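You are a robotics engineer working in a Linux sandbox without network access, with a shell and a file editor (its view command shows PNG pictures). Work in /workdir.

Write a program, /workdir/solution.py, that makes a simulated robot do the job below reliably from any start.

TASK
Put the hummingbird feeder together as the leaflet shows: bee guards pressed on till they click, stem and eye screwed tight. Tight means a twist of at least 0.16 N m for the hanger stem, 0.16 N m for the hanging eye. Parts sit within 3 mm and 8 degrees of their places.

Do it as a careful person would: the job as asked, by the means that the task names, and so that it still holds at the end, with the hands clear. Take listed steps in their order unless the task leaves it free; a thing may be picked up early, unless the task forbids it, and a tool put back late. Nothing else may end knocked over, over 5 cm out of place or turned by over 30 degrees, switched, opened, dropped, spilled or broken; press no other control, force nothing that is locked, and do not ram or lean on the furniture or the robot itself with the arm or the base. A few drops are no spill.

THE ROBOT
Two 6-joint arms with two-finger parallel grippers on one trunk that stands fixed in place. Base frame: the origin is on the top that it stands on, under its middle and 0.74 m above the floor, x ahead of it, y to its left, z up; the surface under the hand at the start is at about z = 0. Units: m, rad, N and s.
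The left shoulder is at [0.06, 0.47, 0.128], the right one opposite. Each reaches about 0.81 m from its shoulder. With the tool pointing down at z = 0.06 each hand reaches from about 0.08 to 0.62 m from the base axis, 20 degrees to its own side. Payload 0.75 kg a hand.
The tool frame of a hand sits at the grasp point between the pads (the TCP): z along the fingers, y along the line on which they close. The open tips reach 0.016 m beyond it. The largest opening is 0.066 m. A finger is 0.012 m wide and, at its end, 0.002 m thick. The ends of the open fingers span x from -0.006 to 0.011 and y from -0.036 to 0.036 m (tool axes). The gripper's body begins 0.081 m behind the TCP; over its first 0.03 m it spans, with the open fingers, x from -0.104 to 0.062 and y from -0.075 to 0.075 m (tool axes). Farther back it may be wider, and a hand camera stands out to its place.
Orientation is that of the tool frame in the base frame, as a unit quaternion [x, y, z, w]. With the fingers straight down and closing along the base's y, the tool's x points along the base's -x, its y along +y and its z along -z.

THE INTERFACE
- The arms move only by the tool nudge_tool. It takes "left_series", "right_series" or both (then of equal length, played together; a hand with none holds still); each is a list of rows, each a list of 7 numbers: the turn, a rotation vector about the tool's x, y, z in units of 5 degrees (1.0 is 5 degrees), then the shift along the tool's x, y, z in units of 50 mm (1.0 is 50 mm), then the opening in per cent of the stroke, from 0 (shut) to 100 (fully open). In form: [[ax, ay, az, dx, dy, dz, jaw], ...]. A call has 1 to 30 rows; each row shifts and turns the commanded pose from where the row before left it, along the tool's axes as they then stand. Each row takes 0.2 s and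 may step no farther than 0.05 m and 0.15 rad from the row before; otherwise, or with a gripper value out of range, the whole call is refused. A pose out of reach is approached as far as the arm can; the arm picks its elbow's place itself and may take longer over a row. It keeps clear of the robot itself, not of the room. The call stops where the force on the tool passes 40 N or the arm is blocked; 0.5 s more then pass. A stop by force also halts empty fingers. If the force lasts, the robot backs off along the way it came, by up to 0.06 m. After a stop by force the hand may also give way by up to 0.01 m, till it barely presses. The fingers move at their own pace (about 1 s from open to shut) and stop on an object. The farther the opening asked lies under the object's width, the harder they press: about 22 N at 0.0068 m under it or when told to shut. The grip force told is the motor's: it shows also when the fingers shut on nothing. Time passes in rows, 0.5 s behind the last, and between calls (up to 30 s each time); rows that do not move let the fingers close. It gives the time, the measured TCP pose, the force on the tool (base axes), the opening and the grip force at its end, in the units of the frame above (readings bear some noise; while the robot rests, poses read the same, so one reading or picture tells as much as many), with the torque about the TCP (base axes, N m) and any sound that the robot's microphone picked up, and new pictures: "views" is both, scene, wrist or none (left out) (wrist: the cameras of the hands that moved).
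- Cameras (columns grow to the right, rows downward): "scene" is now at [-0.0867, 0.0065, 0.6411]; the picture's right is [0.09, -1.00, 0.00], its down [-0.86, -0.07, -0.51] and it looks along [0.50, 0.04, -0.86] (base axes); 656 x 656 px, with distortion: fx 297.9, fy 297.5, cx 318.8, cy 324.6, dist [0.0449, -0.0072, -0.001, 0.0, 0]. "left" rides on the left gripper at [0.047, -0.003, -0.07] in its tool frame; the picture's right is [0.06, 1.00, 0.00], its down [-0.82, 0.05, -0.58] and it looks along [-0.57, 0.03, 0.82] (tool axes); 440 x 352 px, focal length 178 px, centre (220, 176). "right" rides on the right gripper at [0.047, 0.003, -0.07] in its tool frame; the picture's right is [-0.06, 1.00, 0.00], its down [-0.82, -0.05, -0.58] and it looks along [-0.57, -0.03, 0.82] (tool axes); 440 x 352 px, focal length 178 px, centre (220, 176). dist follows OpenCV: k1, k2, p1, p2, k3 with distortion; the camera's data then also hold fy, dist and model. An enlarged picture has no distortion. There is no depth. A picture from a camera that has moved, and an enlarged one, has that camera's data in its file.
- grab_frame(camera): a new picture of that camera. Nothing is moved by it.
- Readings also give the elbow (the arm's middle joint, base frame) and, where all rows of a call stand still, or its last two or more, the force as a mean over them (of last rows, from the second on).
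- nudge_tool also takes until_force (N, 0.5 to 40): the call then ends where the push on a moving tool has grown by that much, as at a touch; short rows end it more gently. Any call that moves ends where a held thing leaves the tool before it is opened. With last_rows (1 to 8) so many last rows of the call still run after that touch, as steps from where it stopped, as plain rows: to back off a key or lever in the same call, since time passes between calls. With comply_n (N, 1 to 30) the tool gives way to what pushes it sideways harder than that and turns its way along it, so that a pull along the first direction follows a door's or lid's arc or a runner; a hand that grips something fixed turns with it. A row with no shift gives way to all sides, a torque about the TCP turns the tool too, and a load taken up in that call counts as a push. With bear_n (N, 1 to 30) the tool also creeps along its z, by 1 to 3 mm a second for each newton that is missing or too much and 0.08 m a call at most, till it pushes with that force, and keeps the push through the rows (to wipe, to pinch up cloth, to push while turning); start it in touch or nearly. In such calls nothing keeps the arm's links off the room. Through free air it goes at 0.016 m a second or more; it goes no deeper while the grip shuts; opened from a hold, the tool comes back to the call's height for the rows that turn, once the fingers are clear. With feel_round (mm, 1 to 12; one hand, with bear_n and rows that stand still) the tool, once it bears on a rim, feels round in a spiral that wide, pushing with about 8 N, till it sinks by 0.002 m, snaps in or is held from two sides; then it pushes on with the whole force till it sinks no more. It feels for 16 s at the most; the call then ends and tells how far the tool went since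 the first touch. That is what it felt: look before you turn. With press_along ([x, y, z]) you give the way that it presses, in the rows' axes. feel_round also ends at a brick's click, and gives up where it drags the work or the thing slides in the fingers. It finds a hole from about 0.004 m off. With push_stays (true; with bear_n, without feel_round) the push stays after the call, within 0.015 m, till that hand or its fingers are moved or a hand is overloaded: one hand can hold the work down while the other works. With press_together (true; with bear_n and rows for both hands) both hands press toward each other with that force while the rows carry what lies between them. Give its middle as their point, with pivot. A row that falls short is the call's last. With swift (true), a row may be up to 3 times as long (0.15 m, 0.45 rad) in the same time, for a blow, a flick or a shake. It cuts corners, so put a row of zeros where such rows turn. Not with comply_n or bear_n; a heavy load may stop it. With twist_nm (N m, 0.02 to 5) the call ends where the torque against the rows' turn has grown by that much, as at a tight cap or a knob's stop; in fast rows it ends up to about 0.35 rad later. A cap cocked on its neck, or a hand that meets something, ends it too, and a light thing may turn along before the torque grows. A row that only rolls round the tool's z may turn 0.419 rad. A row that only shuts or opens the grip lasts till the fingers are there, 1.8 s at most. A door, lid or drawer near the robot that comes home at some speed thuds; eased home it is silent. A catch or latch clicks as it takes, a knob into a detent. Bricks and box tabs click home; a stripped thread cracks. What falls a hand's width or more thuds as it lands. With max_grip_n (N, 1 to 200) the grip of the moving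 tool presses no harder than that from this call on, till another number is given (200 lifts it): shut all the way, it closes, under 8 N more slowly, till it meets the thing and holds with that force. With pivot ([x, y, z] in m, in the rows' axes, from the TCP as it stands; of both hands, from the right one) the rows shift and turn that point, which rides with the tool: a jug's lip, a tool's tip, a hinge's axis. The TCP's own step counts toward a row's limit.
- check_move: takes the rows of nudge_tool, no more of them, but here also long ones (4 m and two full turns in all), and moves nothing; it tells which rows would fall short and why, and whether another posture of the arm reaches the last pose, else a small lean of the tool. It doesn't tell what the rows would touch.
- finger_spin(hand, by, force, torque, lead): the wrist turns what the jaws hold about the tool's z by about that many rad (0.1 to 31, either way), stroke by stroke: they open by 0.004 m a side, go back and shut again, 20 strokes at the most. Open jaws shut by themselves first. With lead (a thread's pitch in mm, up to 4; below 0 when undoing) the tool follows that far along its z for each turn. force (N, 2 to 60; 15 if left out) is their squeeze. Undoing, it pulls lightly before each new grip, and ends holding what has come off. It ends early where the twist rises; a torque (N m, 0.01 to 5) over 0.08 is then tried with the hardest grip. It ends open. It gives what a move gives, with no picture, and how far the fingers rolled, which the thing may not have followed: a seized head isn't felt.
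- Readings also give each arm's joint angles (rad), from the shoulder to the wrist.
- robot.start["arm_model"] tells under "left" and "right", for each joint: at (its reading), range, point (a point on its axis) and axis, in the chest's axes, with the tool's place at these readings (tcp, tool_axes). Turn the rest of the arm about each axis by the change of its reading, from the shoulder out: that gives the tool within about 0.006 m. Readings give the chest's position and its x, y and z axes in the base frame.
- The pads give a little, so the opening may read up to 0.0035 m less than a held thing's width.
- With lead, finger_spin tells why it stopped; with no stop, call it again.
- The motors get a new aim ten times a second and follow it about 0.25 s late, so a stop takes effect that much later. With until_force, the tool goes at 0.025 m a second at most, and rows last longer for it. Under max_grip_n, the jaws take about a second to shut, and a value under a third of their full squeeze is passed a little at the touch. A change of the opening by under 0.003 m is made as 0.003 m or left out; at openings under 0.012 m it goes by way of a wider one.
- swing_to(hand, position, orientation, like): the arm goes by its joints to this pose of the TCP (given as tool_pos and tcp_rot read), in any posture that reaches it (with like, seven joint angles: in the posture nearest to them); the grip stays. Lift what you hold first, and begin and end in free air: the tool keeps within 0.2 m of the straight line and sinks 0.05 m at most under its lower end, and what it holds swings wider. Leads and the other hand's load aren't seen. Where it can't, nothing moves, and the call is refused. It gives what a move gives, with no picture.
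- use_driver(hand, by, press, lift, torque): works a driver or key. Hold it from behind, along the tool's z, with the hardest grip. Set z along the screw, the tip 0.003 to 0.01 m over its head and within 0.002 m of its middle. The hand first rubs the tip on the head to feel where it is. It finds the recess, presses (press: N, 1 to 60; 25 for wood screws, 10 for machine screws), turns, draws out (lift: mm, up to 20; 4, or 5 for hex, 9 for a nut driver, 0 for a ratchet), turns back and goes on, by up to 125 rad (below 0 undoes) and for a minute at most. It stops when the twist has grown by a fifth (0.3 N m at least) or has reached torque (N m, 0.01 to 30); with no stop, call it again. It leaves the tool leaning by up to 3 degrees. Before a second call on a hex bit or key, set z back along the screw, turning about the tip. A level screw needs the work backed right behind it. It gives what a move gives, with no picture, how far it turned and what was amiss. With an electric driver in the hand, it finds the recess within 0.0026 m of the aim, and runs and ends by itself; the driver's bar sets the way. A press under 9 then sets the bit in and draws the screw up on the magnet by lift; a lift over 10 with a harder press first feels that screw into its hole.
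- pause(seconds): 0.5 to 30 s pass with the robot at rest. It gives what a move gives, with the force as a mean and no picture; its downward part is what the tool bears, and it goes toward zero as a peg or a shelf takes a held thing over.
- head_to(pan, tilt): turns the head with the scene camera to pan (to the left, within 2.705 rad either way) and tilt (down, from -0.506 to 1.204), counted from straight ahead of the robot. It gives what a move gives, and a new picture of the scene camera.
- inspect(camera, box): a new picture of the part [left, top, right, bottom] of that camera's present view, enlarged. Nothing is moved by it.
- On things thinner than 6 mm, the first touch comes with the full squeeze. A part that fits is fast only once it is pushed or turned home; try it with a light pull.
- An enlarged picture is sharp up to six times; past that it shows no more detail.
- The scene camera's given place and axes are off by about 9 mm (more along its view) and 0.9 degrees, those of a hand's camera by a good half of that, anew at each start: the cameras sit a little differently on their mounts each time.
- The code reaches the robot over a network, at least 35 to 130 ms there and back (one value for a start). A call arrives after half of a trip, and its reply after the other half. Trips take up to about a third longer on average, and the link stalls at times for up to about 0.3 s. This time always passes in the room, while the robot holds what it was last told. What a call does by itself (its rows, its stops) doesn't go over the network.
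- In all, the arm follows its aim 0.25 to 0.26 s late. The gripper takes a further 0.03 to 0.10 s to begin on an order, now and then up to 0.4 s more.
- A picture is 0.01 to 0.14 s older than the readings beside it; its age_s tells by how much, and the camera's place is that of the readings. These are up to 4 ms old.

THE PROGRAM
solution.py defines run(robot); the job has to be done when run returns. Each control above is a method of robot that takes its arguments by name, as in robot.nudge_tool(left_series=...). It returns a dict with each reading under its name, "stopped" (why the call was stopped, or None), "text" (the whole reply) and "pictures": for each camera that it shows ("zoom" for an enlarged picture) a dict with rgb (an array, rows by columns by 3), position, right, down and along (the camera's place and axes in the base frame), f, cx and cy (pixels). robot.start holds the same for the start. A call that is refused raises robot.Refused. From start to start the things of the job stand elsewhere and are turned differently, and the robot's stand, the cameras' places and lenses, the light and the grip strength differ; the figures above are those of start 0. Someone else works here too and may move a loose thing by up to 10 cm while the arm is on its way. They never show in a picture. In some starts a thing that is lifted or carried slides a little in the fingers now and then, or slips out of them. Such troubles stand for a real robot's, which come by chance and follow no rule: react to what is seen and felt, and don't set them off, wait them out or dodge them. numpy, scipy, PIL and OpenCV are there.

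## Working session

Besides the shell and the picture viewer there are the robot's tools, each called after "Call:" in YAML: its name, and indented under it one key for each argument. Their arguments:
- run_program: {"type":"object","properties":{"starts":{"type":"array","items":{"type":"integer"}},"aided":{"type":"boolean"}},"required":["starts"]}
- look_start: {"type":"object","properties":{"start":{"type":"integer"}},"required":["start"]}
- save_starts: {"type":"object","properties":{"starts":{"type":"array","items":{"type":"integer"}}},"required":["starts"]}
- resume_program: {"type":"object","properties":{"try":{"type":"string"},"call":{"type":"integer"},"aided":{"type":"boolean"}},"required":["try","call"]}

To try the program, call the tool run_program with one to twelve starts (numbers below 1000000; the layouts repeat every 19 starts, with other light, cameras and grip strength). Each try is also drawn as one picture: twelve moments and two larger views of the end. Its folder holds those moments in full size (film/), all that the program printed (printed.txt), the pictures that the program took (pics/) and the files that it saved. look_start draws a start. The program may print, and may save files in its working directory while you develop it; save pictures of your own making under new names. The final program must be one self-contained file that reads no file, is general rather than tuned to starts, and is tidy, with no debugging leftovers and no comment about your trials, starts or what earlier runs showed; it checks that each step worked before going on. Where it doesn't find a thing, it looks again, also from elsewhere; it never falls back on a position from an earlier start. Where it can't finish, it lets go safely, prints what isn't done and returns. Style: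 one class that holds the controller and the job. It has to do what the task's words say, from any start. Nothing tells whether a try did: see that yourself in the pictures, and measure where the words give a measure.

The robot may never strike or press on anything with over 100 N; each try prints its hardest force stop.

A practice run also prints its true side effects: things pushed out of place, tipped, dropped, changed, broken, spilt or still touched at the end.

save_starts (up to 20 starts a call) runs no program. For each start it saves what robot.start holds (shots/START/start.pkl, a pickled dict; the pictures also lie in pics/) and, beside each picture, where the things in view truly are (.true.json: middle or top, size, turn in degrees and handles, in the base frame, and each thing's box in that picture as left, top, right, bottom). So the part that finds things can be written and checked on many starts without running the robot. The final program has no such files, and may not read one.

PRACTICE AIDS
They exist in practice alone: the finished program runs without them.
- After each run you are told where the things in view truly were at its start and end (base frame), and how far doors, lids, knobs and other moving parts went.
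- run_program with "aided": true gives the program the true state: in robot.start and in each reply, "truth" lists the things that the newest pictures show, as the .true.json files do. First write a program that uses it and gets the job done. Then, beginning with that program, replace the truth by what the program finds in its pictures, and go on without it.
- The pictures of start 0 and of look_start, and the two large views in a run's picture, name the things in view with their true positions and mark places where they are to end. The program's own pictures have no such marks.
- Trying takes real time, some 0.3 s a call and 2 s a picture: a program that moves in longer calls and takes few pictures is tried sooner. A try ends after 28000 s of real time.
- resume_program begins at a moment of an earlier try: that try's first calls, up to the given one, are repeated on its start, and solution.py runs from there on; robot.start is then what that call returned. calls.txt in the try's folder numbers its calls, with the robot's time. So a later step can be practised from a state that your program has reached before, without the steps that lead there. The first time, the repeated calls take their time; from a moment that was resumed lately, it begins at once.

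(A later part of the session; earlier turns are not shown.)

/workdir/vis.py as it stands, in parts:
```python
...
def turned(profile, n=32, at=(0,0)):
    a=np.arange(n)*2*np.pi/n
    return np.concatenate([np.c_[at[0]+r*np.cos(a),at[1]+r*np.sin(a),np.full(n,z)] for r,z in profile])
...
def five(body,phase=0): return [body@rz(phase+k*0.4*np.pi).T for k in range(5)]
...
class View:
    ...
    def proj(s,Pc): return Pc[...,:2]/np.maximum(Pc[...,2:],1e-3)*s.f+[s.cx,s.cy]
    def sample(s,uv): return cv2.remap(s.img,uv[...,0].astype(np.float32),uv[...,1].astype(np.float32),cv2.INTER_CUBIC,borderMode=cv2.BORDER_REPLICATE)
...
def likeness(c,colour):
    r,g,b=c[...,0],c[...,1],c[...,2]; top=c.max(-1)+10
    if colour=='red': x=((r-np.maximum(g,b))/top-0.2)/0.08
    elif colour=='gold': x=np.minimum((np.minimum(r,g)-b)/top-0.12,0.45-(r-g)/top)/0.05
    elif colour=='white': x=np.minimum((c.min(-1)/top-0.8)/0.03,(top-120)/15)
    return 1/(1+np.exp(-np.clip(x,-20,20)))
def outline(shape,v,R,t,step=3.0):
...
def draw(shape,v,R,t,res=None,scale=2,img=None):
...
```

```bash
cd /workdir && cat ba.py && cat kc.py && cat fing.py && cat solution.py && cat mont.py
```

```text
import pickle,sys,numpy as np,copy,json
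import vis
from vis import *
np.set_printoptions(precision=2,suppress=True,linewidth=170)
D=copy.deepcopy(DIMS); D['cover']['disc']=82.5; D['stem'].update(f0=53,f1=56,h=16); D['flower'].update(c=8.5,r=9.7,c0=6,r0=6.5,z1=9,top=14.7,foot=8.5); D['moat']['h']=21; D['stem'].update(r=12.5,sh=6,fl=9,f0=51,f1=54); D['eye'].update(r=10.7,h=13.5,nk=7.5,nz=18); D['cover']['ringR']=100.7
SH={k:Shape(k,D[k]) for k in D}
objs=[];sts=[]
for run in ('007_start12','007_start7','007_start10'):
    L=pickle.load(open(f'runs/{run}/log.pkl','rb'))
    T=[t for t in L[0][2]['truth'] if t['name'] in KIND]
    S=[]
    for l in L[1:]:
        for c,p in l[2]['pictures'].items():
            if c=='zoom': S[-1]['views'].append(View(p))
            else: v=View(p); S.append(dict(run=run,cam=c,views=[v],R=v.R,t=v.t,R0=v.R,t0=v.t,rep={k:x for k,x in l[2].items() if k!='pictures'},cmd=l[3],model=L[0][2]['arm_model']))
    O=[]
    for t in T:
        k=KIND[t['name']]; s=S[0]; v=s['views'][0]
        zs=[z for z in s['views'][1:] if np.abs(z.proj((np.array(t['centre'])-z.t)@z.R)-328).max()<250]
        G=guesses(k,t)
        if not zs: zs=[None]; R,p=G[0]
        else:
            z=zs[0]; sc,Rc,tc=coarse(SH[k],z,[(z.R.T@R,z.R.T@(p-z.t)) for R,p in G],0.03 if k not in('guard','flower') else 0.025)
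            R,p=min(G,key=lambda g:np.abs(z.R.T@g[0]-Rc).sum())
        if k=='flower': print('flower phase',(np.degrees(np.arctan2(R[1,0],R[0,0]))-t['yaw']+1)%72-1 if zs[0] else '',end=';')
        if k=='flower': R=rz(np.radians(t['yaw']+float(sys.argv[1])))
        O.append(dict(kind=k,R=R,t=p,R0=R,t0=p,c=np.array(t['centre']),run=run))
    for s in S:
        v=s['views'][0]; P=[];U=[]
        for o in O:
            if o['kind'] in('cover',): pass
            sh=SH['post' if o['kind']=='dish' else o['kind']]
            Rc,tc=v.R.T@o['R'],v.R.T@(o['t']-v.t); c=sh.X.mean(0); pc=Rc@c+tc
            if pc[2]<0.05 or pc[2]>(0.45 if s['cam']!='scene' else 2) or (np.abs(v.proj(pc)-[v.w/2,v.h/2])>[v.w/2-8,v.h/2-8]).any(): continue
            sc,R1,t1=coarse(sh,v,[(Rc,tc)],0.012+0.03*pc[2])
            if sc>0.55: P.append(o['R']@c+o['t']);U.append(R1@c+t1)
        s['ok']=len(P)>=2
        if not s['ok']: continue
        P=np.array(P);U=np.array(U)
        from scipy.optimize import least_squares
        def f(x):
            Q=(P-v.t-x[:3])@(rot(x[3:])@v.R); return np.r_[(v.proj(Q)-v.proj(U)).ravel(),x[:3]/0.008,x[3:]/0.03]
        x=least_squares(f,np.zeros(6),loss='cauchy',f_scale=2,x_scale=0.01).x
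        s['t']=v.t+x[:3];s['R']=rot(x[3:])@v.R
    for s in S: s['objs']=list(range(len(objs),len(objs)+len(O)))
    objs+=O; sts+=[s for s in S if s['ok']]
names=[(k,n) for k in D for n in D[k]]
D0=copy.deepcopy(D)
FIX={('cover','hub'),('cover','hubz'),('cover','pegR'),('cover','peg'),('cover','pegz')}
no=len(sts)*6; nd=no+len(objs)*6; N=nd+len(names)
for it,rc in enumerate((8,6,5,4,3,3,2,2,2,2)):
    SH={k:Shape(k,D[k]) for k in D}
    dX={k:np.stack([(Shape(k,{**D[k],n:D[k][n]+0.01}).X-SH[k].X)/0.01 for n in D[k]],-1) for k in D}
    H=np.zeros((N,N));g=np.zeros(N);E={}
    for si,s in enumerate(sts):
        s['n']=0
        for oi in s['objs']:
            o=objs[oi]; R=s['R'].T@o['R'];t=s['R'].T@(o['t']-s['t'])
            if t[2]<0.03 or (s['cam']!='scene' and np.linalg.norm(t)>0.45): continue
            for k in ([o['kind']] if o['kind']!='dish' else ['dish','post','stud']):
                for vi,v in enumerate(s['views']):
                    if s['cam']=='scene' and vi==0: continue
                    if (np.abs(v.proj(t)-[v.w/2,v.h/2])>v.w/2+0.12*v.f/t[2]).any(): continue
                    A,B,fr,u,n=outline(SH[k],v,R,t,3.0)
                    if len(u)<5: continue
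                    rr=rc*(2 if vi and it<4 else 1)
                    off,ok=edges(v,u,n,SH[k].colour,rr)
                    if ok.sum()<5 or ok.mean()<0.3: continue
                    A,B,fr,n,e=A[ok],B[ok],fr[ok,None],n[ok],-off[ok]
                    X=SH[k].X[A]*(1-fr)+SH[k].X[B]*fr;P=X@R.T+t
                    gr=np.c_[n,-(n*P[:,:2]).sum(1)/P[:,2]]*v.f/P[:,2:]; go=gr@R
                    Jd=np.einsum('ni,nij->nj',go,dX[k][A]*(1-fr[...,None])+dX[k][B]*fr[...,None])*(1 if vi else 0)
                    Jm=np.c_[-gr,-np.cross(P,gr),go,np.cross(X,go),Jd]
                    idx=np.r_[si*6+np.arange(6),no+oi*6+np.arange(6),[nd+names.index((k,n_)) for n_ in D[k]]].astype(int)
                    w=1/(1+(e/(0.35*rr))**2)**2*(1 if vi else 0.3)*(0.2 if k=='dish' else 1)
                    H[np.ix_(idx,idx)]+=Jm.T@(Jm*w[:,None]);g[idx]+=Jm.T@(w*e)
                    E.setdefault((k,'zoom' if vi else 'base'),[]).append(e); s['n']+=(abs(e)<1).sum()
    Hs=H.copy()
    def prior(i,val,sig): H[i,i]+=1/sig**2; g[i]+=val/sig**2
    for si,s in enumerate(sts):
        x=np.r_[s['R'].T@(s['t']-s['t0']),logr(s['R0'].T@s['R'])]
        for j in range(6): prior(si*6+j,x[j],0.02 if j<3 else 0.08)
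    for oi,o in enumerate(objs):
        x=np.r_[o['R'].T@(o['t']-o['t0']),logr(o['R0'].T@o['R'])]
        sig=[0.002]*3+[0.02,0.1,0.1] if o['kind'] in('stem','eye') else [1.5e-4,1.5e-4,1e-5,1e-4,1e-4,0.1]
        for j in range(6): prior(no+oi*6+j,x[j],sig[j])
    for j,(k,n) in enumerate(names): prior(nd+j,D[k][n]-D0[k][n],0.001 if (k,n) in FIX or it<1 else 0.5)
    d=np.linalg.solve(H,-g)
    for si,s in enumerate(sts): s['t']=s['t']+s['R']@d[si*6:si*6+3]; s['R']=s['R']@rot(d[si*6+3:si*6+6]); s['H']=Hs[si*6:si*6+6,si*6:si*6+6]
    for oi,o in enumerate(objs): x=d[no+oi*6:no+oi*6+6]; o['t']=o['t']+o['R']@x[:3]; o['R']=o['R']@rot(x[3:])
    for j,(k,n) in enumerate(names): D[k][n]+=d[nd+j]
print()
for k,e in sorted(E.items()): e=np.concatenate(e); print(k,len(e),'med %.2f mad %.2f'%(np.median(e),1.48*np.median(abs(e-np.median(e)))),end='; ')
print()
for k in D: print(k,{n:round(float(x),2) for n,x in D[k].items()})
for o in objs:
    if o['kind'] in('stem','eye'): print(o['kind'],o['t']*1000,np.degrees(np.arcsin(o['R'][2])))
    if o['kind']=='flower': print('%.0f'%np.degrees(logr(o['R0'].T@o['R'])[2]),end=' ')
for s in sts: s['pics']=[dict(rgb=v.rgb,f=v.f,cx=v.cx+vis.OFF,cy=v.cy+vis.OFF,position=v.t,right=v.R[:,0],down=v.R[:,1],along=v.R[:,2]) for v in s.pop('views')]
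pickle.dump((sts,objs,D),open('ba.pkl','wb'))
import pickle,numpy as np,sys
from kin import *
from scipy.optimize import least_squares
np.set_printoptions(precision=2,suppress=True,linewidth=170)
sts,objs,D=pickle.load(open('ba.pkl','rb'))
G={}
for s in sts:
    if s['cam']!='scene' and s['n']>100:
        h=s['cam'];r=s['rep']; k=Kin(s['model'][h],np.array([0,0,0.128]))
        p=np.array(r[h+'_tool_pos']);R=Rot.from_quat(r[h+'_tcp_rot']).as_matrix()
        q=k.ik(p,R,np.array(r[h+'_joint angles'])[J])
        _,_,Jm,P,A=k.fk(q,True)
        pts=[(P[1]+P[2])/2,(P[2]+P[4])/2,P[4]+0.07*R[:,2]]; ms=[0.8,0.75,0.85]; first=[1,2,5]
        tau=np.array([sum(m*A[j]@np.cross(c-P[j],[0,0,-9.81]) for c,m,f in zip(pts,ms,first) if f>=j) for j in range(6)])
        C=np.linalg.inv(s['H']/2)+np.diag([1e-4**2]*3+[1e-3**2]*3)
        y=np.r_[s['R0'].T@(s['t']-s['t0']),logr(s['R0'].T@s['R'])]
        def at(v,w,o): return np.r_[s['R0'].T@(v+np.cross(w,s['t0']-o)),s['R0'].T@w]
        Jq=np.array([at(np.zeros(3),A[j],P[j]) for j in range(6)]).T
        Jb=np.array([at(e,np.zeros(3),p) for e in np.eye(3)]).T
        Jr=np.array([at(np.zeros(3),A[j],p) for j in range(6)]).T
        qc=k.ik(*s['cmd'][h],q)
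        G.setdefault((s['run'],h),[]).append(dict(y=y,W=np.linalg.cholesky(np.linalg.inv(C)).T,Jq=Jq,Jb=Jb,Jr=Jr,tau=tau,q=q,dq=qc-q,s=s,p=p,R=R))
MOD={
 'A':lambda d:[np.eye(6),d['Jq'][:,:3],d['Jr'][:,3:5]],
 'B':lambda d:[np.eye(6),d['Jq'][:,:5],d['Jr'][:,3:5]],
 'C':lambda d:[np.eye(6),d['Jq'][:,:5],d['Jr'][:,3:5],d['Jb']],
 'D':lambda d:[np.eye(6),d['Jq'][:,:5],d['Jr'][:,3:5],(d['Jq']*d['tau'])[:,1:3]],
 'E':lambda d:[np.eye(6),d['Jq'][:,:5],d['Jr'][:,3:5],(d['Jq']*d['tau'])[:,1:5]],
 'F':lambda d:[np.eye(6),d['Jq'][:,:5],d['Jr'][:,3:5],(d['Jq']*np.tanh(d['tau']/0.05))[:,3:5]],
 'G':lambda d:[np.eye(6),d['Jq'][:,:5],d['Jr'][:,3:5],d['Jq']*np.tanh(d['dq']/0.003)],
 'H':lambda d:[np.eye(6),d['Jq'][:,:5],d['Jr'][:,3:5],d['Jq']*(d['q']-[0.7,0.2,1.5,0,1.3,0])],
}
for name,f in MOD.items():
    print('==',name)
    for key,L in G.items():
        A=np.vstack([d['W']@np.hstack(f(d)) for d in L]);b=np.concatenate([d['W']@d['y'] for d in L])
        w=np.ones(len(b))
        for _ in range(5):
            x=np.linalg.solve(A.T@(A*w[:,None])+np.eye(A.shape[1])/0.03**2,A.T@(w*b)); e=A@x-b; w=np.repeat(1/(1+(e.reshape(-1,6)**2).mean(1)/9),6)
        print(key[0][4:],key[1][0],len(L),'chi %.2f'%np.sqrt(np.median((e.reshape(-1,6)**2).mean(1))),x*1000 if name in sys.argv[1:] else '')
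import pickle,numpy as np,vis
from vis import *
from kin import *
from scipy.optimize import least_squares
np.set_printoptions(precision=2,suppress=True,linewidth=170)
exec(open('kc.py').read().split('MOD={')[0])
arms=[]
for key,L in G.items():
    h=key[1]
    def f(d):
        s=d['s']; return np.hstack([np.eye(6),d['Jq'],d['Jb']])
    sig=np.r_[[0.006]*3,[0.007]*3,[0.01]*3,[0.05]*3,[0.015]*3]
    A=np.vstack([d['W']@f(d) for d in L]);b=np.concatenate([d['W']@d['y'] for d in L]); w=np.ones(len(b))
    for _ in range(5):
        H=A.T@(A*w[:,None])+np.diag(1/sig**2); x=np.linalg.solve(H,A.T@(w*b)); e=A@x-b; w=np.repeat(1/(1+(e.reshape(-1,6)**2).mean(1)/4),6)
    Rm=Rot.from_matrix([d['R'].T@d['s']['R0'] for d in L]).mean().as_matrix(); tm=np.mean([d['R'].T@(d['s']['t0']-d['p']) for d in L],0)
    C=Rm@np.linalg.inv(H)[:3,:3]@Rm.T
    print(key,'nominal',tm*1000,np.degrees(logr(Rm)),'true',(tm+Rm@x[:3])*1000,'sd',np.sqrt(np.diag(C))*1000,np.sqrt((e.reshape(-1,6)**2).mean(1)).round(1)[:22])
    arms.append(dict(R=Rm@rot(x[3:6]),t=tm+Rm@x[:3],C=C,pics=[(View(d['s']['pics'][0]),d['s']['rep'][h+'_width']) for d in L[:5]],key=key))
for run in ('003_start12','006_start12'):
    for l in pickle.load(open(f'runs/{run}/log.pkl','rb')):
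        for h,a in (('left',arms[0]),('right',arms[1])):
            p=l[2]['pictures'].get(h)
            if p and 'rgb' in p and h+'_width' in l[2] and 0.01<l[2][h+'_width']<0.06 and l[2][h+'_grip_force']<2: a['pics'].append((View(p),l[2][h+'_width']))
print([[w for v,w in a['pics']] for a in arms[:2]])
old=vis.likeness
def lk(c,colour):
    if colour!='dark': return old(c,colour)
    return 1/(1+np.exp(np.clip((c.max(-1)-105)/8,-20,20)))
vis.likeness=lk; vis.FING=-1
class F:
    colour='dark'
    def __init__(s,d,w):
        a,b,y0,t,c,dd,e,f=d
        one=np.array([[x,y,16] for x in (a,b) for y in (y0,y0+t)]+[[x,y,-20] for x in (c,dd) for y in (e,f)],float)/1000+[0,w/2,0]
        s.X=np.r_[one,one*[1,-1,1]]; s.parts=[(0,8),(8,16)]
d=np.array([-6,6,0,1.5,-12,12,4,18.]); d0=d.copy()
for a in arms: a['x']=np.zeros(6)
def pose(a,x):
    R=a['R']@rot(x[3:]); return R.T,-R.T@(a['t']+x[:3])
for rc in (12,12,10,8,5,3,2,2):
    obs=[]
    for i,a in enumerate(arms):
        for v,w in a['pics']:
            A,B,fr,u,n=outline(F(d,w),v,*pose(a,a['x']),2.0); sh=F(d,w)
            keep=(sh.X[A,2]*(1-fr)+sh.X[B,2]*fr)>-0.015
            off,ok=edges(v,u,n,'dark',rc); ok&=keep
            obs.append((i,v,w,A[ok],B[ok],fr[ok,None],(u+n*off[:,None])[ok],n[ok]))
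    def res(z):
        out=[]
        for i,v,w,A,B,fr,ue,n in obs:
            X=F(z[:8],w).X; R,t=pose(arms[i],z[8+6*i:14+6*i]); out.append(((v.proj((X[A]*(1-fr)+X[B]*fr)@R.T+t)-ue)*n).sum(1))
        e=np.concatenate(out); sc=0.2*rc; e=np.sign(e)*sc*np.sqrt(np.log1p((e/sc)**2))
        pr=[np.r_[np.linalg.solve(np.linalg.cholesky(a['C']+np.eye(3)*0.0003**2),z[8+6*i:11+6*i]),z[11+6*i:14+6*i]/0.006] for i,a in enumerate(arms)]
        return np.r_[e*0.7,np.concatenate(pr),(z[:8]-d0)/[3,3,0.3,0.5,3,3,3,3]]
    z=least_squares(res,np.r_[d,np.concatenate([a['x'] for a in arms])],x_scale=np.r_[np.ones(8),np.full(36,1e-3)],max_nfev=6).x
    d=z[:8]
    for i,a in enumerate(arms): a['x']=z[8+6*i:14+6*i]
e=res(z)[:-44]/0.7
print(d,len(e),np.std(e))
for a in arms: print(a['key'],a['x'][:3]*1000,np.degrees(a['x'][3:]))
ims=[]
for a in arms[:2]:
    v,w=a['pics'][-1]; ims.append(draw(F(d,w),v,*pose(a,a['x']),scale=3)[330:750,260:1060])
from PIL import Image; Image.fromarray(np.hstack(ims)).save('v/a.png')
import sys; sys.path.insert(0,'/workdir')
from dev0 import *
def run(robot):
    c=C(robot); S=robot.start
    rng=np.random.default_rng(int(abs(S['pictures']['scene']['f'])*10))
    try:
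        T=[t for t in S['truth'] if 'leaflet' not in t['name']]
        P=np.array([t['centre'] for t in T])
        park={'left':[0.2,0.62,0.25],'right':[0.15,-0.62,0.25]}
        for h in park: c.jgo(h,park[h],down())
        c.tag='scene'
        pic=c.call('grab_frame',camera='scene')['pictures']['scene']
        for t in T:
            if 'guard' not in t['name'] and 'flower' not in t['name'] or rng.random()<0.4:
                c.zoom('scene',t['centre'],max(t['size'])*0.6,pic)
        lf=things(S,'leaflet')[0]['centre']
        for h,sg in (('left',1),('right',-1)):
            n=0
            while n<22:
                p=np.array([rng.uniform(0.15,0.5),sg*rng.uniform(-0.05,0.42),rng.uniform(0.1,0.2)])
                if p[0]>lf[0]-0.25 and p[1]<lf[1]+0.35: continue
                R=down(rng.uniform(-150,150),rng.choice([0,0,0,-25,25]))
                if c.solve(h,p,R) is None: continue
                cam=p+R@[0.047,0,-0.07]; d=(P-cam)@R
                z=-0.57*d[:,0]+0.82*d[:,2]; v=(-0.82*d[:,0]-0.58*d[:,2])/z; u=d[:,1]/z
                vis=(z>0.05)&(z<0.4)&(abs(u)<1.15)&(v>-0.9)&((v<-0.2)|((abs(u)<0.35)&(v<0.5)))
                if vis.sum()<4 and not vis[1]: continue
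                c.tag='cal '+h
                r=c.jgo(h,p,R,views='wrist'); n+=1
                if n%4==0:
                    for i in np.argsort(np.where(vis,z,9))[:2]:
                        if vis[i]: c.zoom(h,P[i],max(T[i]['size'])*0.65,r['pictures'][h])
            c.jgo(h,park[h],down())
    finally:
        dump()
import sys
from PIL import Image, ImageDraw
def mont(files,out,cols=3,scale=1.0,label=True):
    ims=[Image.open(f).convert('RGB') for f in files]
    ims=[im.resize((int(im.width*scale),int(im.height*scale)),Image.LANCZOS) for im in ims]
    w=max(i.width for i in ims);h=max(i.height for i in ims)
    W=Image.new('RGB',(w*min(cols,len(ims)),h*((len(ims)+cols-1)//cols)))
    for k,im in enumerate(ims):
        if label: ImageDraw.Draw(im).text((3,3),files[k].split('/')[-1][:-4],fill=(255,0,255))
        W.paste(im,(w*(k%cols),h*(k//cols)))
    W.save(out)
if __name__=='__main__':
    mont(sys.argv[4:],sys.argv[1],int(sys.argv[2]),float(sys.argv[3]))
```

View /workdir/start0/pics/000_scene.png

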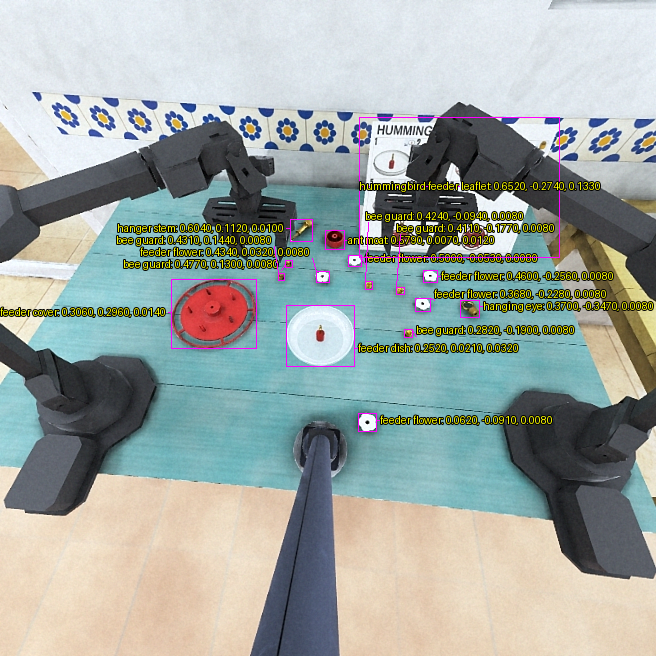

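```bash
cd /workdir && python3 -c "
import pickle
L=pickle.load(open('runs/007_start12/log.pkl','rb'))
for t in L[0][2]['truth']: print(t)
print(L[3][2]['text'][:1500])
"; ls runs runs/002_start12/pics | head -50
```

```text
{'name': 'feeder dish', 'centre': [0.372, 0.002, 0.032], 'size': [0.158, 0.154, 0.064], 'yaw': -87.0, 'tilt': 0, 'foot_top_z': [0.0, 0.064]}
{'name': 'feeder cover', 'centre': [0.392, 0.373, 0.014], 'size': [0.209, 0.209, 0.029], 'yaw': 134.0, 'tilt': 0, 'foot_top_z': [-0.001, 0.028]}
{'name': 'feeder flower', 'centre': [0.186, -0.172, 0.008], 'size': [0.035, 0.033, 0.015], 'yaw': 58.0, 'tilt': 0, 'foot_top_z': [0.0, 0.015]}
{'name': 'feeder flower', 'centre': [0.343, -0.305, 0.008], 'size': [0.035, 0.033, 0.015], 'yaw': -41.0, 'tilt': 0, 'foot_top_z': [0.0, 0.015]}
{'name': 'feeder flower', 'centre': [0.167, -0.347, 0.008], 'size': [0.035, 0.033, 0.015], 'yaw': 135.0, 'tilt': 0, 'foot_top_z': [0.0, 0.015]}
{'name': 'feeder flower', 'centre': [0.554, 0.107, 0.008], 'size': [0.035, 0.033, 0.015], 'yaw': 37.0, 'tilt': 0, 'foot_top_z': [0.0, 0.015]}
{'name': 'feeder flower', 'centre': [0.416, -0.405, 0.008], 'size': [0.035, 0.033, 0.015], 'yaw': 171.0, 'tilt': 0, 'foot_top_z': [0.0, 0.015]}
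{'name': 'ant moat', 'centre': [0.362, 0.176, 0.012], 'size': [0.052, 0.052, 0.024], 'yaw': 17.0, 'tilt': 0, 'foot_top_z': [0.0, 0.024]}
{'name': 'bee guard', 'centre': [0.342, -0.484, 0.008], 'size': [0.016, 0.016, 0.016], 'yaw': 166.0, 'tilt': 0, 'foot_top_z': [0.0, 0.016]}
{'name': 'bee guard', 'centre': [0.262, -0.12, 0.008], 'size': [0.016, 0.016, 0.016], 'yaw': 22.0, 'tilt': 0, 'foot_top_z': [0.0, 0.016]}
{'name': 'bee guard', 'centre': [0.295, 0.126, 0.008], 'size': [0.016, 0.016, 0.016], 'yaw': -169.0, 'tilt': 0, 'foot_top_z': [0.0, 0.016]}
{'name': 'bee guard', 'centre': [0.363, -0.216, 0.008], 'size': [0.016, 0.016, 0.016], 'yaw': -50.0, 'tilt': 0, 'foot_top_z': [0.0, 0.016]}
{'name': 'bee guard', 'centre': [0.418, -0.33, 0.008], 'size': [0.016, 0.016, 0.016], 'yaw': 18.0, 'tilt': 0, 'foot_top_z': [0.0, 0.016]}
{'name': 'hanger stem', 'centre': [0.406, -0.135, 0.01], 'size': [0.026, 0.026, 0.088], 'yaw': 35.0, 'tilt': 96, 'foot_top_z': [-0.008, 0.028]}
{'name': 'hanging eye', 'centre': [0.449, -0.248, 0.008], 'size': [0.037, 0.022, 0.05], 'yaw': -120.0, 'tilt': 104, 'foot_top_z': [-0.009, 0.025]}
{'name': 'hummingbird feeder leaflet', 'centre': [0.651, -0.261, 0.133], 'size': [0.42, 0.193, 0.265], 'yaw': -96.0, 'tilt': 0, 'foot_top_z': [0.0, 0.265]}
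taken
runs:
002_start12
003_start12
004_start12
005_start12
006_start12
007_start10
007_start12
007_start7

runs/002_start12/pics:
000_left.json
000_left.png
000_right.json
000_right.png
000_scene.json
000_scene.png
001_zoom.json
001_zoom.png
002_zoom.json
002_zoom.png
003_zoom.json
003_zoom.png
004_zoom.json
004_zoom.png
005_zoom.json
005_zoom.png
006_zoom.json
006_zoom.png
007_zoom.json
007_zoom.png
008_zoom.json
008_zoom.png
009_zoom.json
009_zoom.png
010_zoom.json
010_zoom.png
011_zoom.json
011_zoom.png
```

```bash
cd /workdir && python3 mont.py v/a.png 4 0.5 runs/002_start12/pics/*zoom.png; ls runs/002_start12/pics/*zoom.png | wc -l
```

```text
11
```

View /workdir/v/a.png

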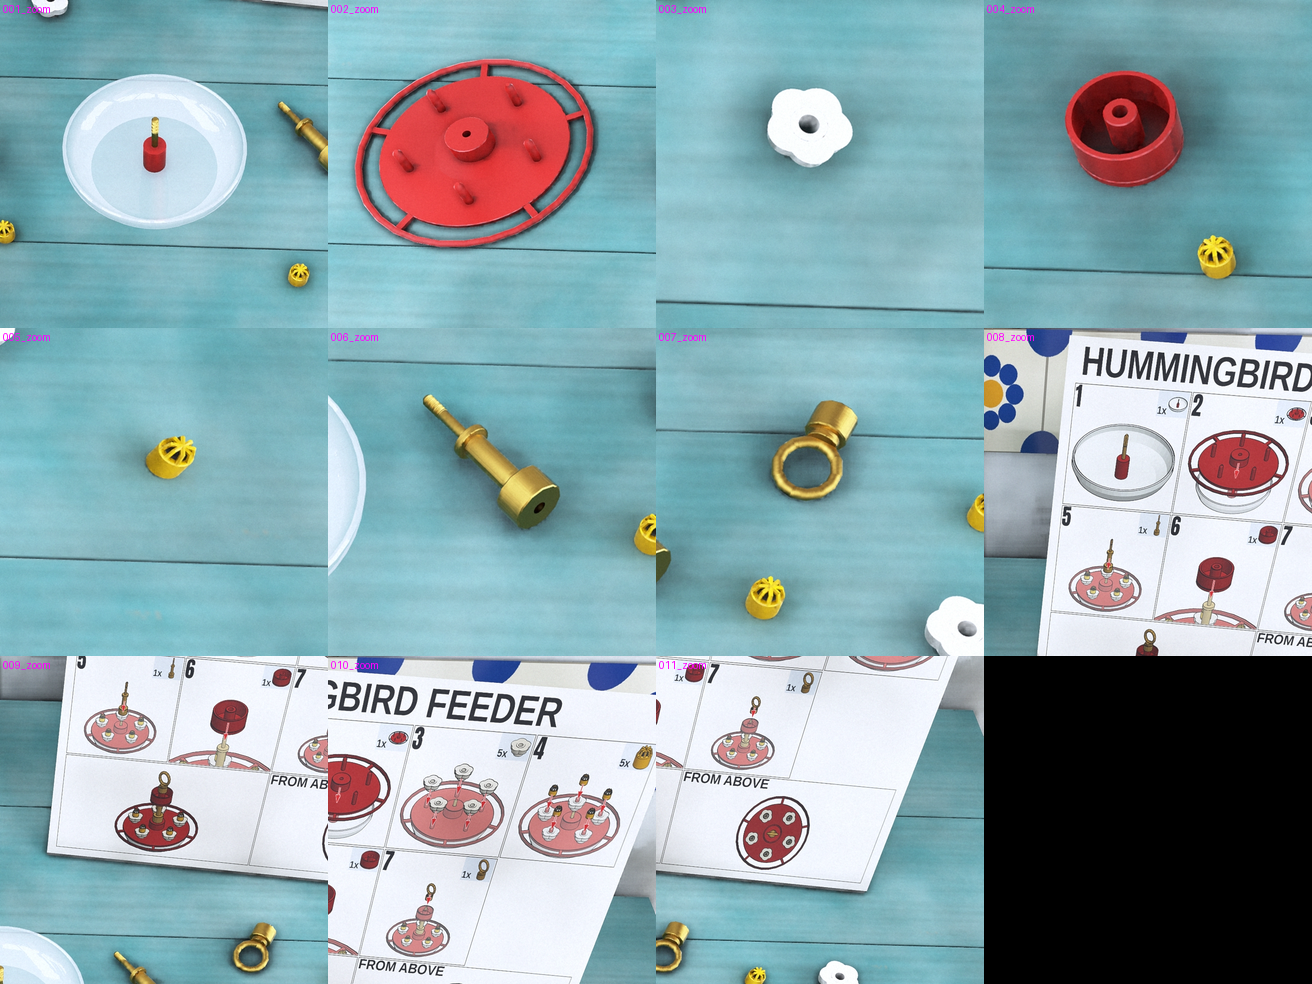

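```bash
cd /workdir && ls runs/006_start12/pics/*.png | tr '\n' ' ' | sed 's#runs/006_start12/pics/##g'; echo; head -5 runs/006_start12/calls.txt; du -sh runs/006_start12; df -h . | tail -1; python3 -c "
import pickle
L=pickle.load(open('runs/006_start12/log.pkl','rb'))
print([ (i,l[0],list(l[2]['pictures'])) for i,l in enumerate(L) if l[2]['pictures']][:12])
print({k:(v if k!='rgb' else v.shape) for k,v in L[0][2]['pictures']['left'].items()})
print(L[2][2]['text'])
"
```

```text
000_left.png 000_right.png 000_scene.png 001_scene.png 003_right.png 005_right.png 007_zoom.png 008_right.png 011_scene.png 012_zoom.png 014_scene.png 015_zoom.png 024_right.png 026_right.png 028_zoom.png 029_right.png 032_scene.png 033_zoom.png 035_scene.png 036_zoom.png 045_right.png 046_zoom.png 049_right.png 050_zoom.png 052_right.png 053_zoom.png 056_right.png 057_zoom.png 061_left.png 063_left.png 064_zoom.png 065_left.png 068_scene.png 069_zoom.png 071_scene.png 072_zoom.png 081_left.png 083_left.png 085_zoom.png 086_left.png 089_scene.png 090_zoom.png 092_scene.png 093_zoom.png 102_left.png 104_left.png 105_zoom.png 106_left.png 109_scene.png 110_zoom.png 112_scene.png 113_zoom.png 
1 1.4 s head_to
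2 3.4 s nudge_tool
3 4.9 s nudge_tool
4 6.3 s nudge_tool
5 7.8 s nudge_tool
65M	runs/006_start12
/dev/vda        252G  1.9G   80G   3% /
[(0, 'start', ['scene', 'right', 'left']), (1, 'head_to', ['scene']), (3, 'nudge_tool', ['right']), (5, 'nudge_tool', ['right']), (6, 'inspect', ['zoom']), (7, 'nudge_tool', ['right']), (9, 'grab_frame', ['scene']), (10, 'inspect', ['zoom']), (12, 'grab_frame', ['scene']), (13, 'inspect', ['zoom']), (20, 'nudge_tool', ['right']), (22, 'nudge_tool', ['right'])]
{'position': array([0.3488, 0.4692, 0.2728]), 'right': array([-0.0596,  0.9982,  0.0014]), 'down': array([0.8268, 0.0486, 0.5605]), 'along': array([ 0.5595,  0.0346, -0.8282]), 'f': 178.0, 'cx': 220.0, 'cy': 176.0, 'age_s': 0.11, 'rgb': (352, 440, 3)}
time: 3.4
left_tool_pos: [0.3948, 0.4718, 0.2022]
left_tcp_rot: [0.0, 1.0, 0.0, -0.009]
left_contact_force: [-0.6, 0.2, -0.3]
left_ft_torque: [0.01, -0.07, 0.0]
left_width: 0.0661
left_grip_force: 0.1
left_joint angles: [-0.005, -0.065, 0.0, 1.735, 0.0, 1.492, -0.007]
left_elbow: [0.1, 0.4699, 0.4311]
right_tool_pos: [0.3453, -0.305, 0.1542]
right_tcp_rot: [0.0, 1.0, 0.001, 0.003]
right_contact_force: [0.8, 0.0, 1.3]
right_ft_torque: [0.0, 0.02, 0.05]
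right_width: 0.0661
right_grip_force: 0.0
right_joint angles: [0.525, -0.068, 0.0, 1.901, 0.0, 1.306, 0.524]
right_elbow: [0.0938, -0.4502, 0.431]
right joints allow a turn about the tool's z of: [2.443, -3.491]
chest position: [-0.0, 0.0001, 0.1278]
chest axes: [[1.0, 0.0, 0.0], [0.0, 1.0, 0.0], [0.0, 0.0, 1.0]]
head pan, tilt: [0.0, 0.752]
```

```bash
cd /workdir/runs/006_start12/pics && python3 /workdir/mont.py /workdir/v/a.png 4 0.8 003_right.png 005_right.png 007_zoom.png 026_right.png 028_zoom.png 045_right.png 049_right.png 063_left.png 064_zoom.png 083_left.png 104_left.png 105_zoom.png && python3 /workdir/mont.py /workdir/v/b.png 3 0.65 012_zoom.png 015_zoom.png 036_zoom.png 072_zoom.png 093_zoom.png 113_zoom.png
```

```text
(no output)
```

View /workdir/v/a.png

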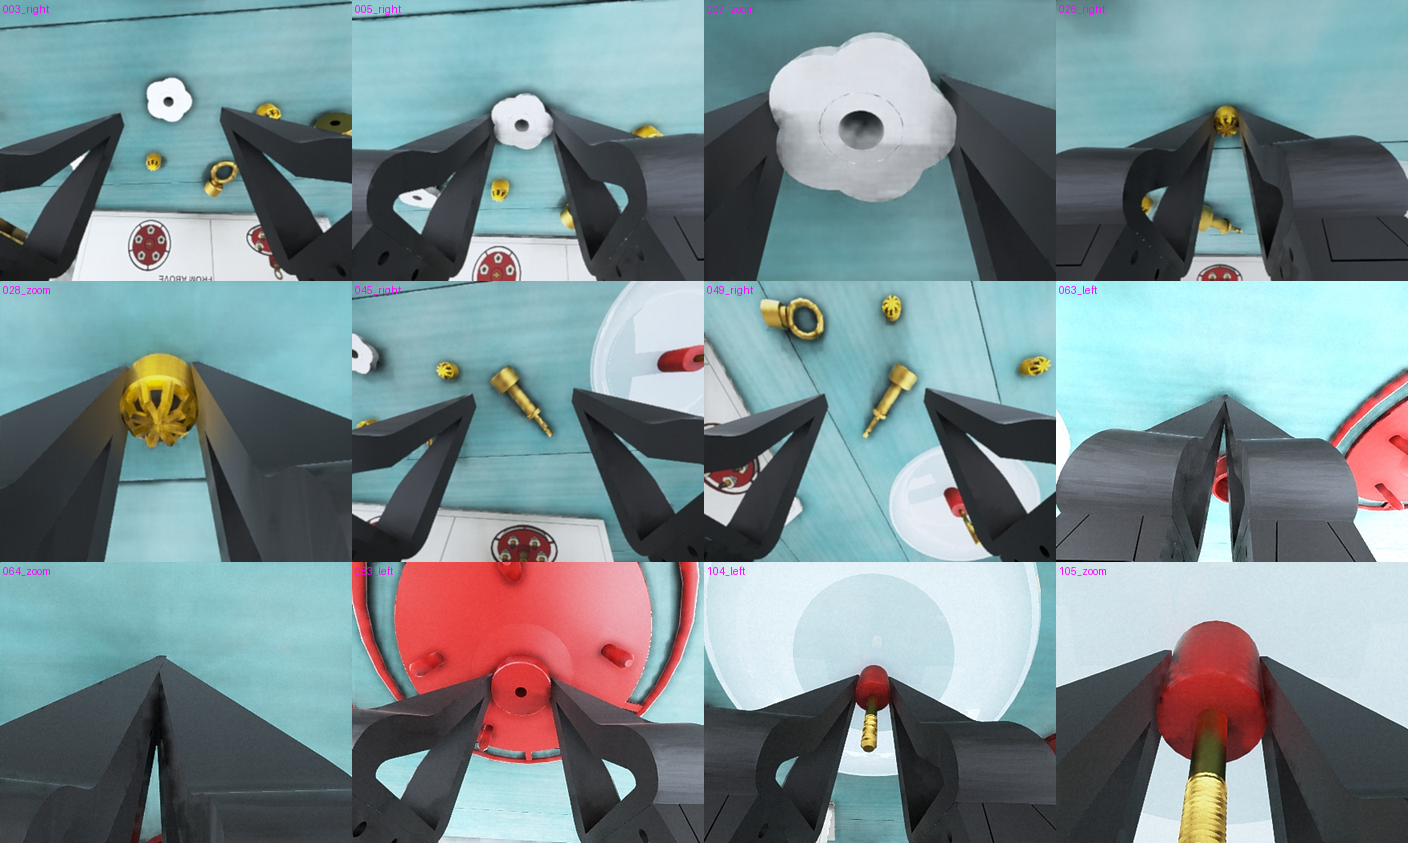

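View /workdir/v/b.png

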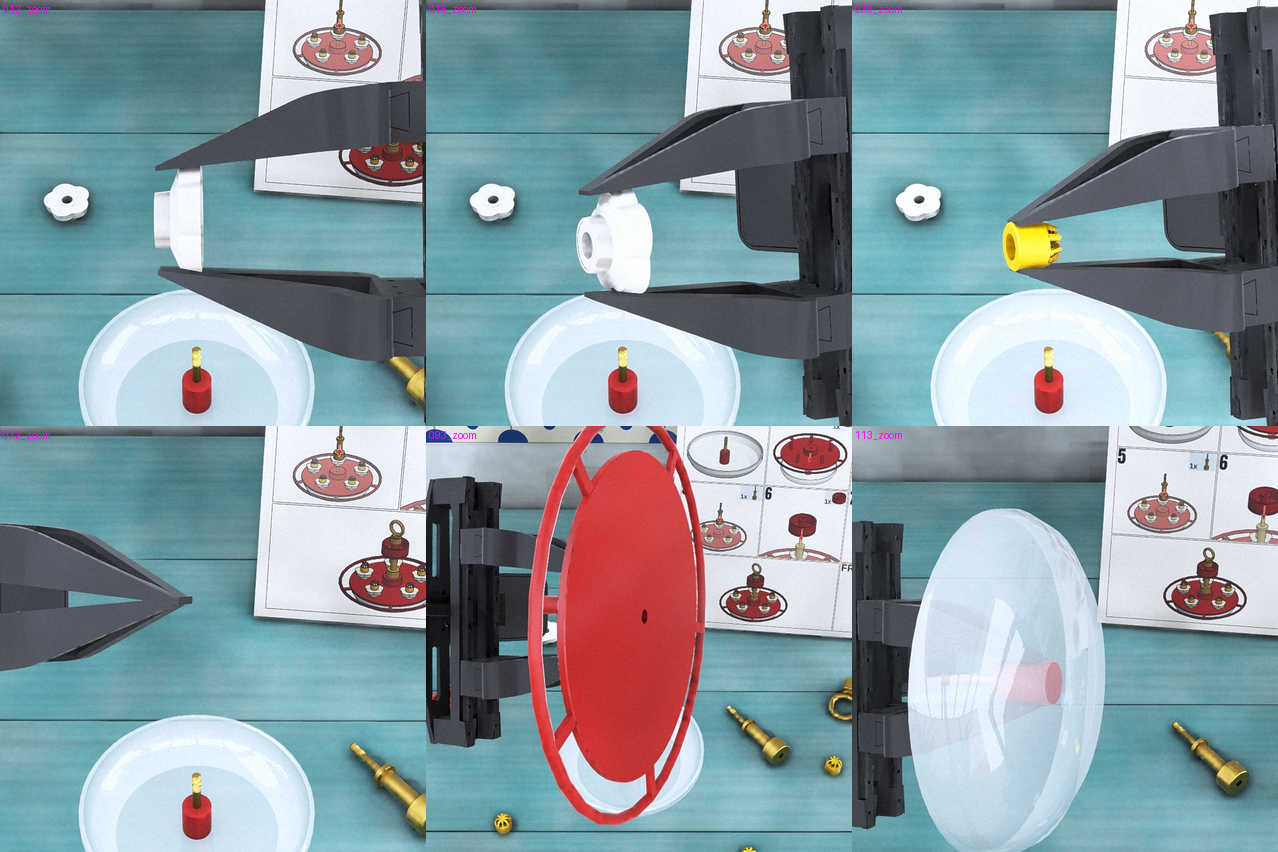

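```bash
cd /workdir && cat > t1.py <<'E'
import pickle,numpy as np,cv2
from vis import *
from scipy.optimize import minimize
from PIL import Image
sts,objs,D=pickle.load(open('ba.pkl','rb'))
VS=[]
for s in sts:
    o=[objs[i] for i in s['objs'] if objs[i]['kind']=='cover'][0]
    R=s['R'].T@o['R'];t=s['R'].T@(o['t']-s['t'])
    for i,p in enumerate(s['pics']):
        v=View(p)
        if t[2]>0.05 and (np.abs(v.proj(t)-[v.w/2,v.h/2])<v.h/2).all() and v.f/t[2]>900 and s['n']>200: VS.append((v,R,t,s['cam'],i))
print([(c,i,int(v.f/t[2])) for v,R,t,c,i in VS])
class S:
    def __init__(s,b):
        s.X=np.concatenate(b)/1000; e=np.cumsum([0]+[len(x) for x in b]); s.parts=list(zip(e[:-1],e[1:]))
def peg(x): return S(five(turned([(x[2],6),(x[2],x[3]-x[5]),(x[4],x[3])],24,(x[0],x[1]))))
def score(sh,zmin=0.008):
    tot=0
    for v,R,t,c,i in VS:
        A,B,fr,u,n=outline(sh,v,R,t,1.0)
        k=(sh.X[A,2]*(1-fr)+sh.X[B,2]*fr)>zmin; u,n=u[k],n[k]
        if len(u)<5: continue
        a=v.sample((u+n*0.8)[None])[0];b=v.sample((u-n*0.8)[None])[0]
        ok=(likeness(a,'red')>0.5)&(likeness(b,'red')>0.5)
        tot+=np.minimum(np.linalg.norm(a-b,axis=1),25)[ok].sum()/len(u)
    return -tot
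best=min(((score(peg([r,y,4,28,2,4])),r,y) for r in np.arange(52,57,0.5) for y in (-1,0,1)))
print(best)
x=minimize(lambda x:score(peg(x)),[best[1],best[2],4,28,2,4],method='Nelder-Mead',options=dict(initial_simplex=np.array([best[1],best[2],4,28,2,4])+np.r_[np.zeros((1,6)),np.eye(6)*0.4],maxfev=300)).x
print('peg',x)
def hub(y): return S([turned([(y[0],y[1])],48)])
def hole(y): return S([turned([(y[0],y[1])],48)])
b=min((score(hub([r,z])),r,z) for r in np.arange(16,20,0.25) for z in np.arange(16,22,0.25)); print('hub',b)
ims=[]
for v,R,t,c,i in sorted(VS,key=lambda a:-a[0].f/a[2][2])[:4]:
    im=draw(peg(x),v,R,t,scale=2); im=draw(hub(b[1:]),v,R,t,scale=2,img=im); im=draw(hub([3.5,b[2]]),v,R,t,scale=2,img=im)
    c=(v.proj(t)*2).astype(int); x0=int(np.clip(c[0]-300,0,im.shape[1]-600)); y0=int(np.clip(c[1]-280,0,im.shape[0]-520)); ims.append(im[y0:y0+520,x0:x0+600])
Image.fromarray(np.vstack([np.hstack(ims[:2]),np.hstack(ims[2:4])])).save('v/a.png')
# rectified table
s=[s for s in sts if s['cam']=='scene'][0]; v=View(s['pics'][0])
out=[]
for z in (0.0,0.02):
    xs=np.arange(0.3,-0.3,-0.001); ys=np.arange(0.65,-0.65,-0.001)
    P=np.stack(np.broadcast_arrays(xs[:,None],ys[None],z),-1); im=np.clip(v.sample(v.proj((P-s['t'])@s['R']))*1.3,0,255).astype(np.uint8)
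    for g in np.arange(-0.6,0.61,0.1): cv2.line(im,(int((0.65-g)*1000),0),(int((0.65-g)*1000),600),(255,255,0)); cv2.line(im,(0,int((0.3-g)*1000)),(1300,int((0.3-g)*1000)),(255,255,0))
    out.append(im)
Image.fromarray(out[0]).save('v/b.png'); print(s['t'])
E
python3 t1.py
```

```text
[('scene', 2, 2239), ('left', 0, 992), ('left', 0, 962), ('left', 2, 1255), ('scene', 2, 2071), ('scene', 2, 2520), ('left', 2, 1166), ('left', 1, 1207)]
(np.float32(-92.35538), np.float64(56.5), 0)
peg [ 5.76775139e+01 -4.64663237e-02  3.82820211e+00  2.75540839e+01
  1.50348656e+00  4.67750759e+00]
hub (np.float32(-181.68661), np.float64(19.0), np.float64(21.0))
[-0.09829012 -0.00364553  0.62623672]
```

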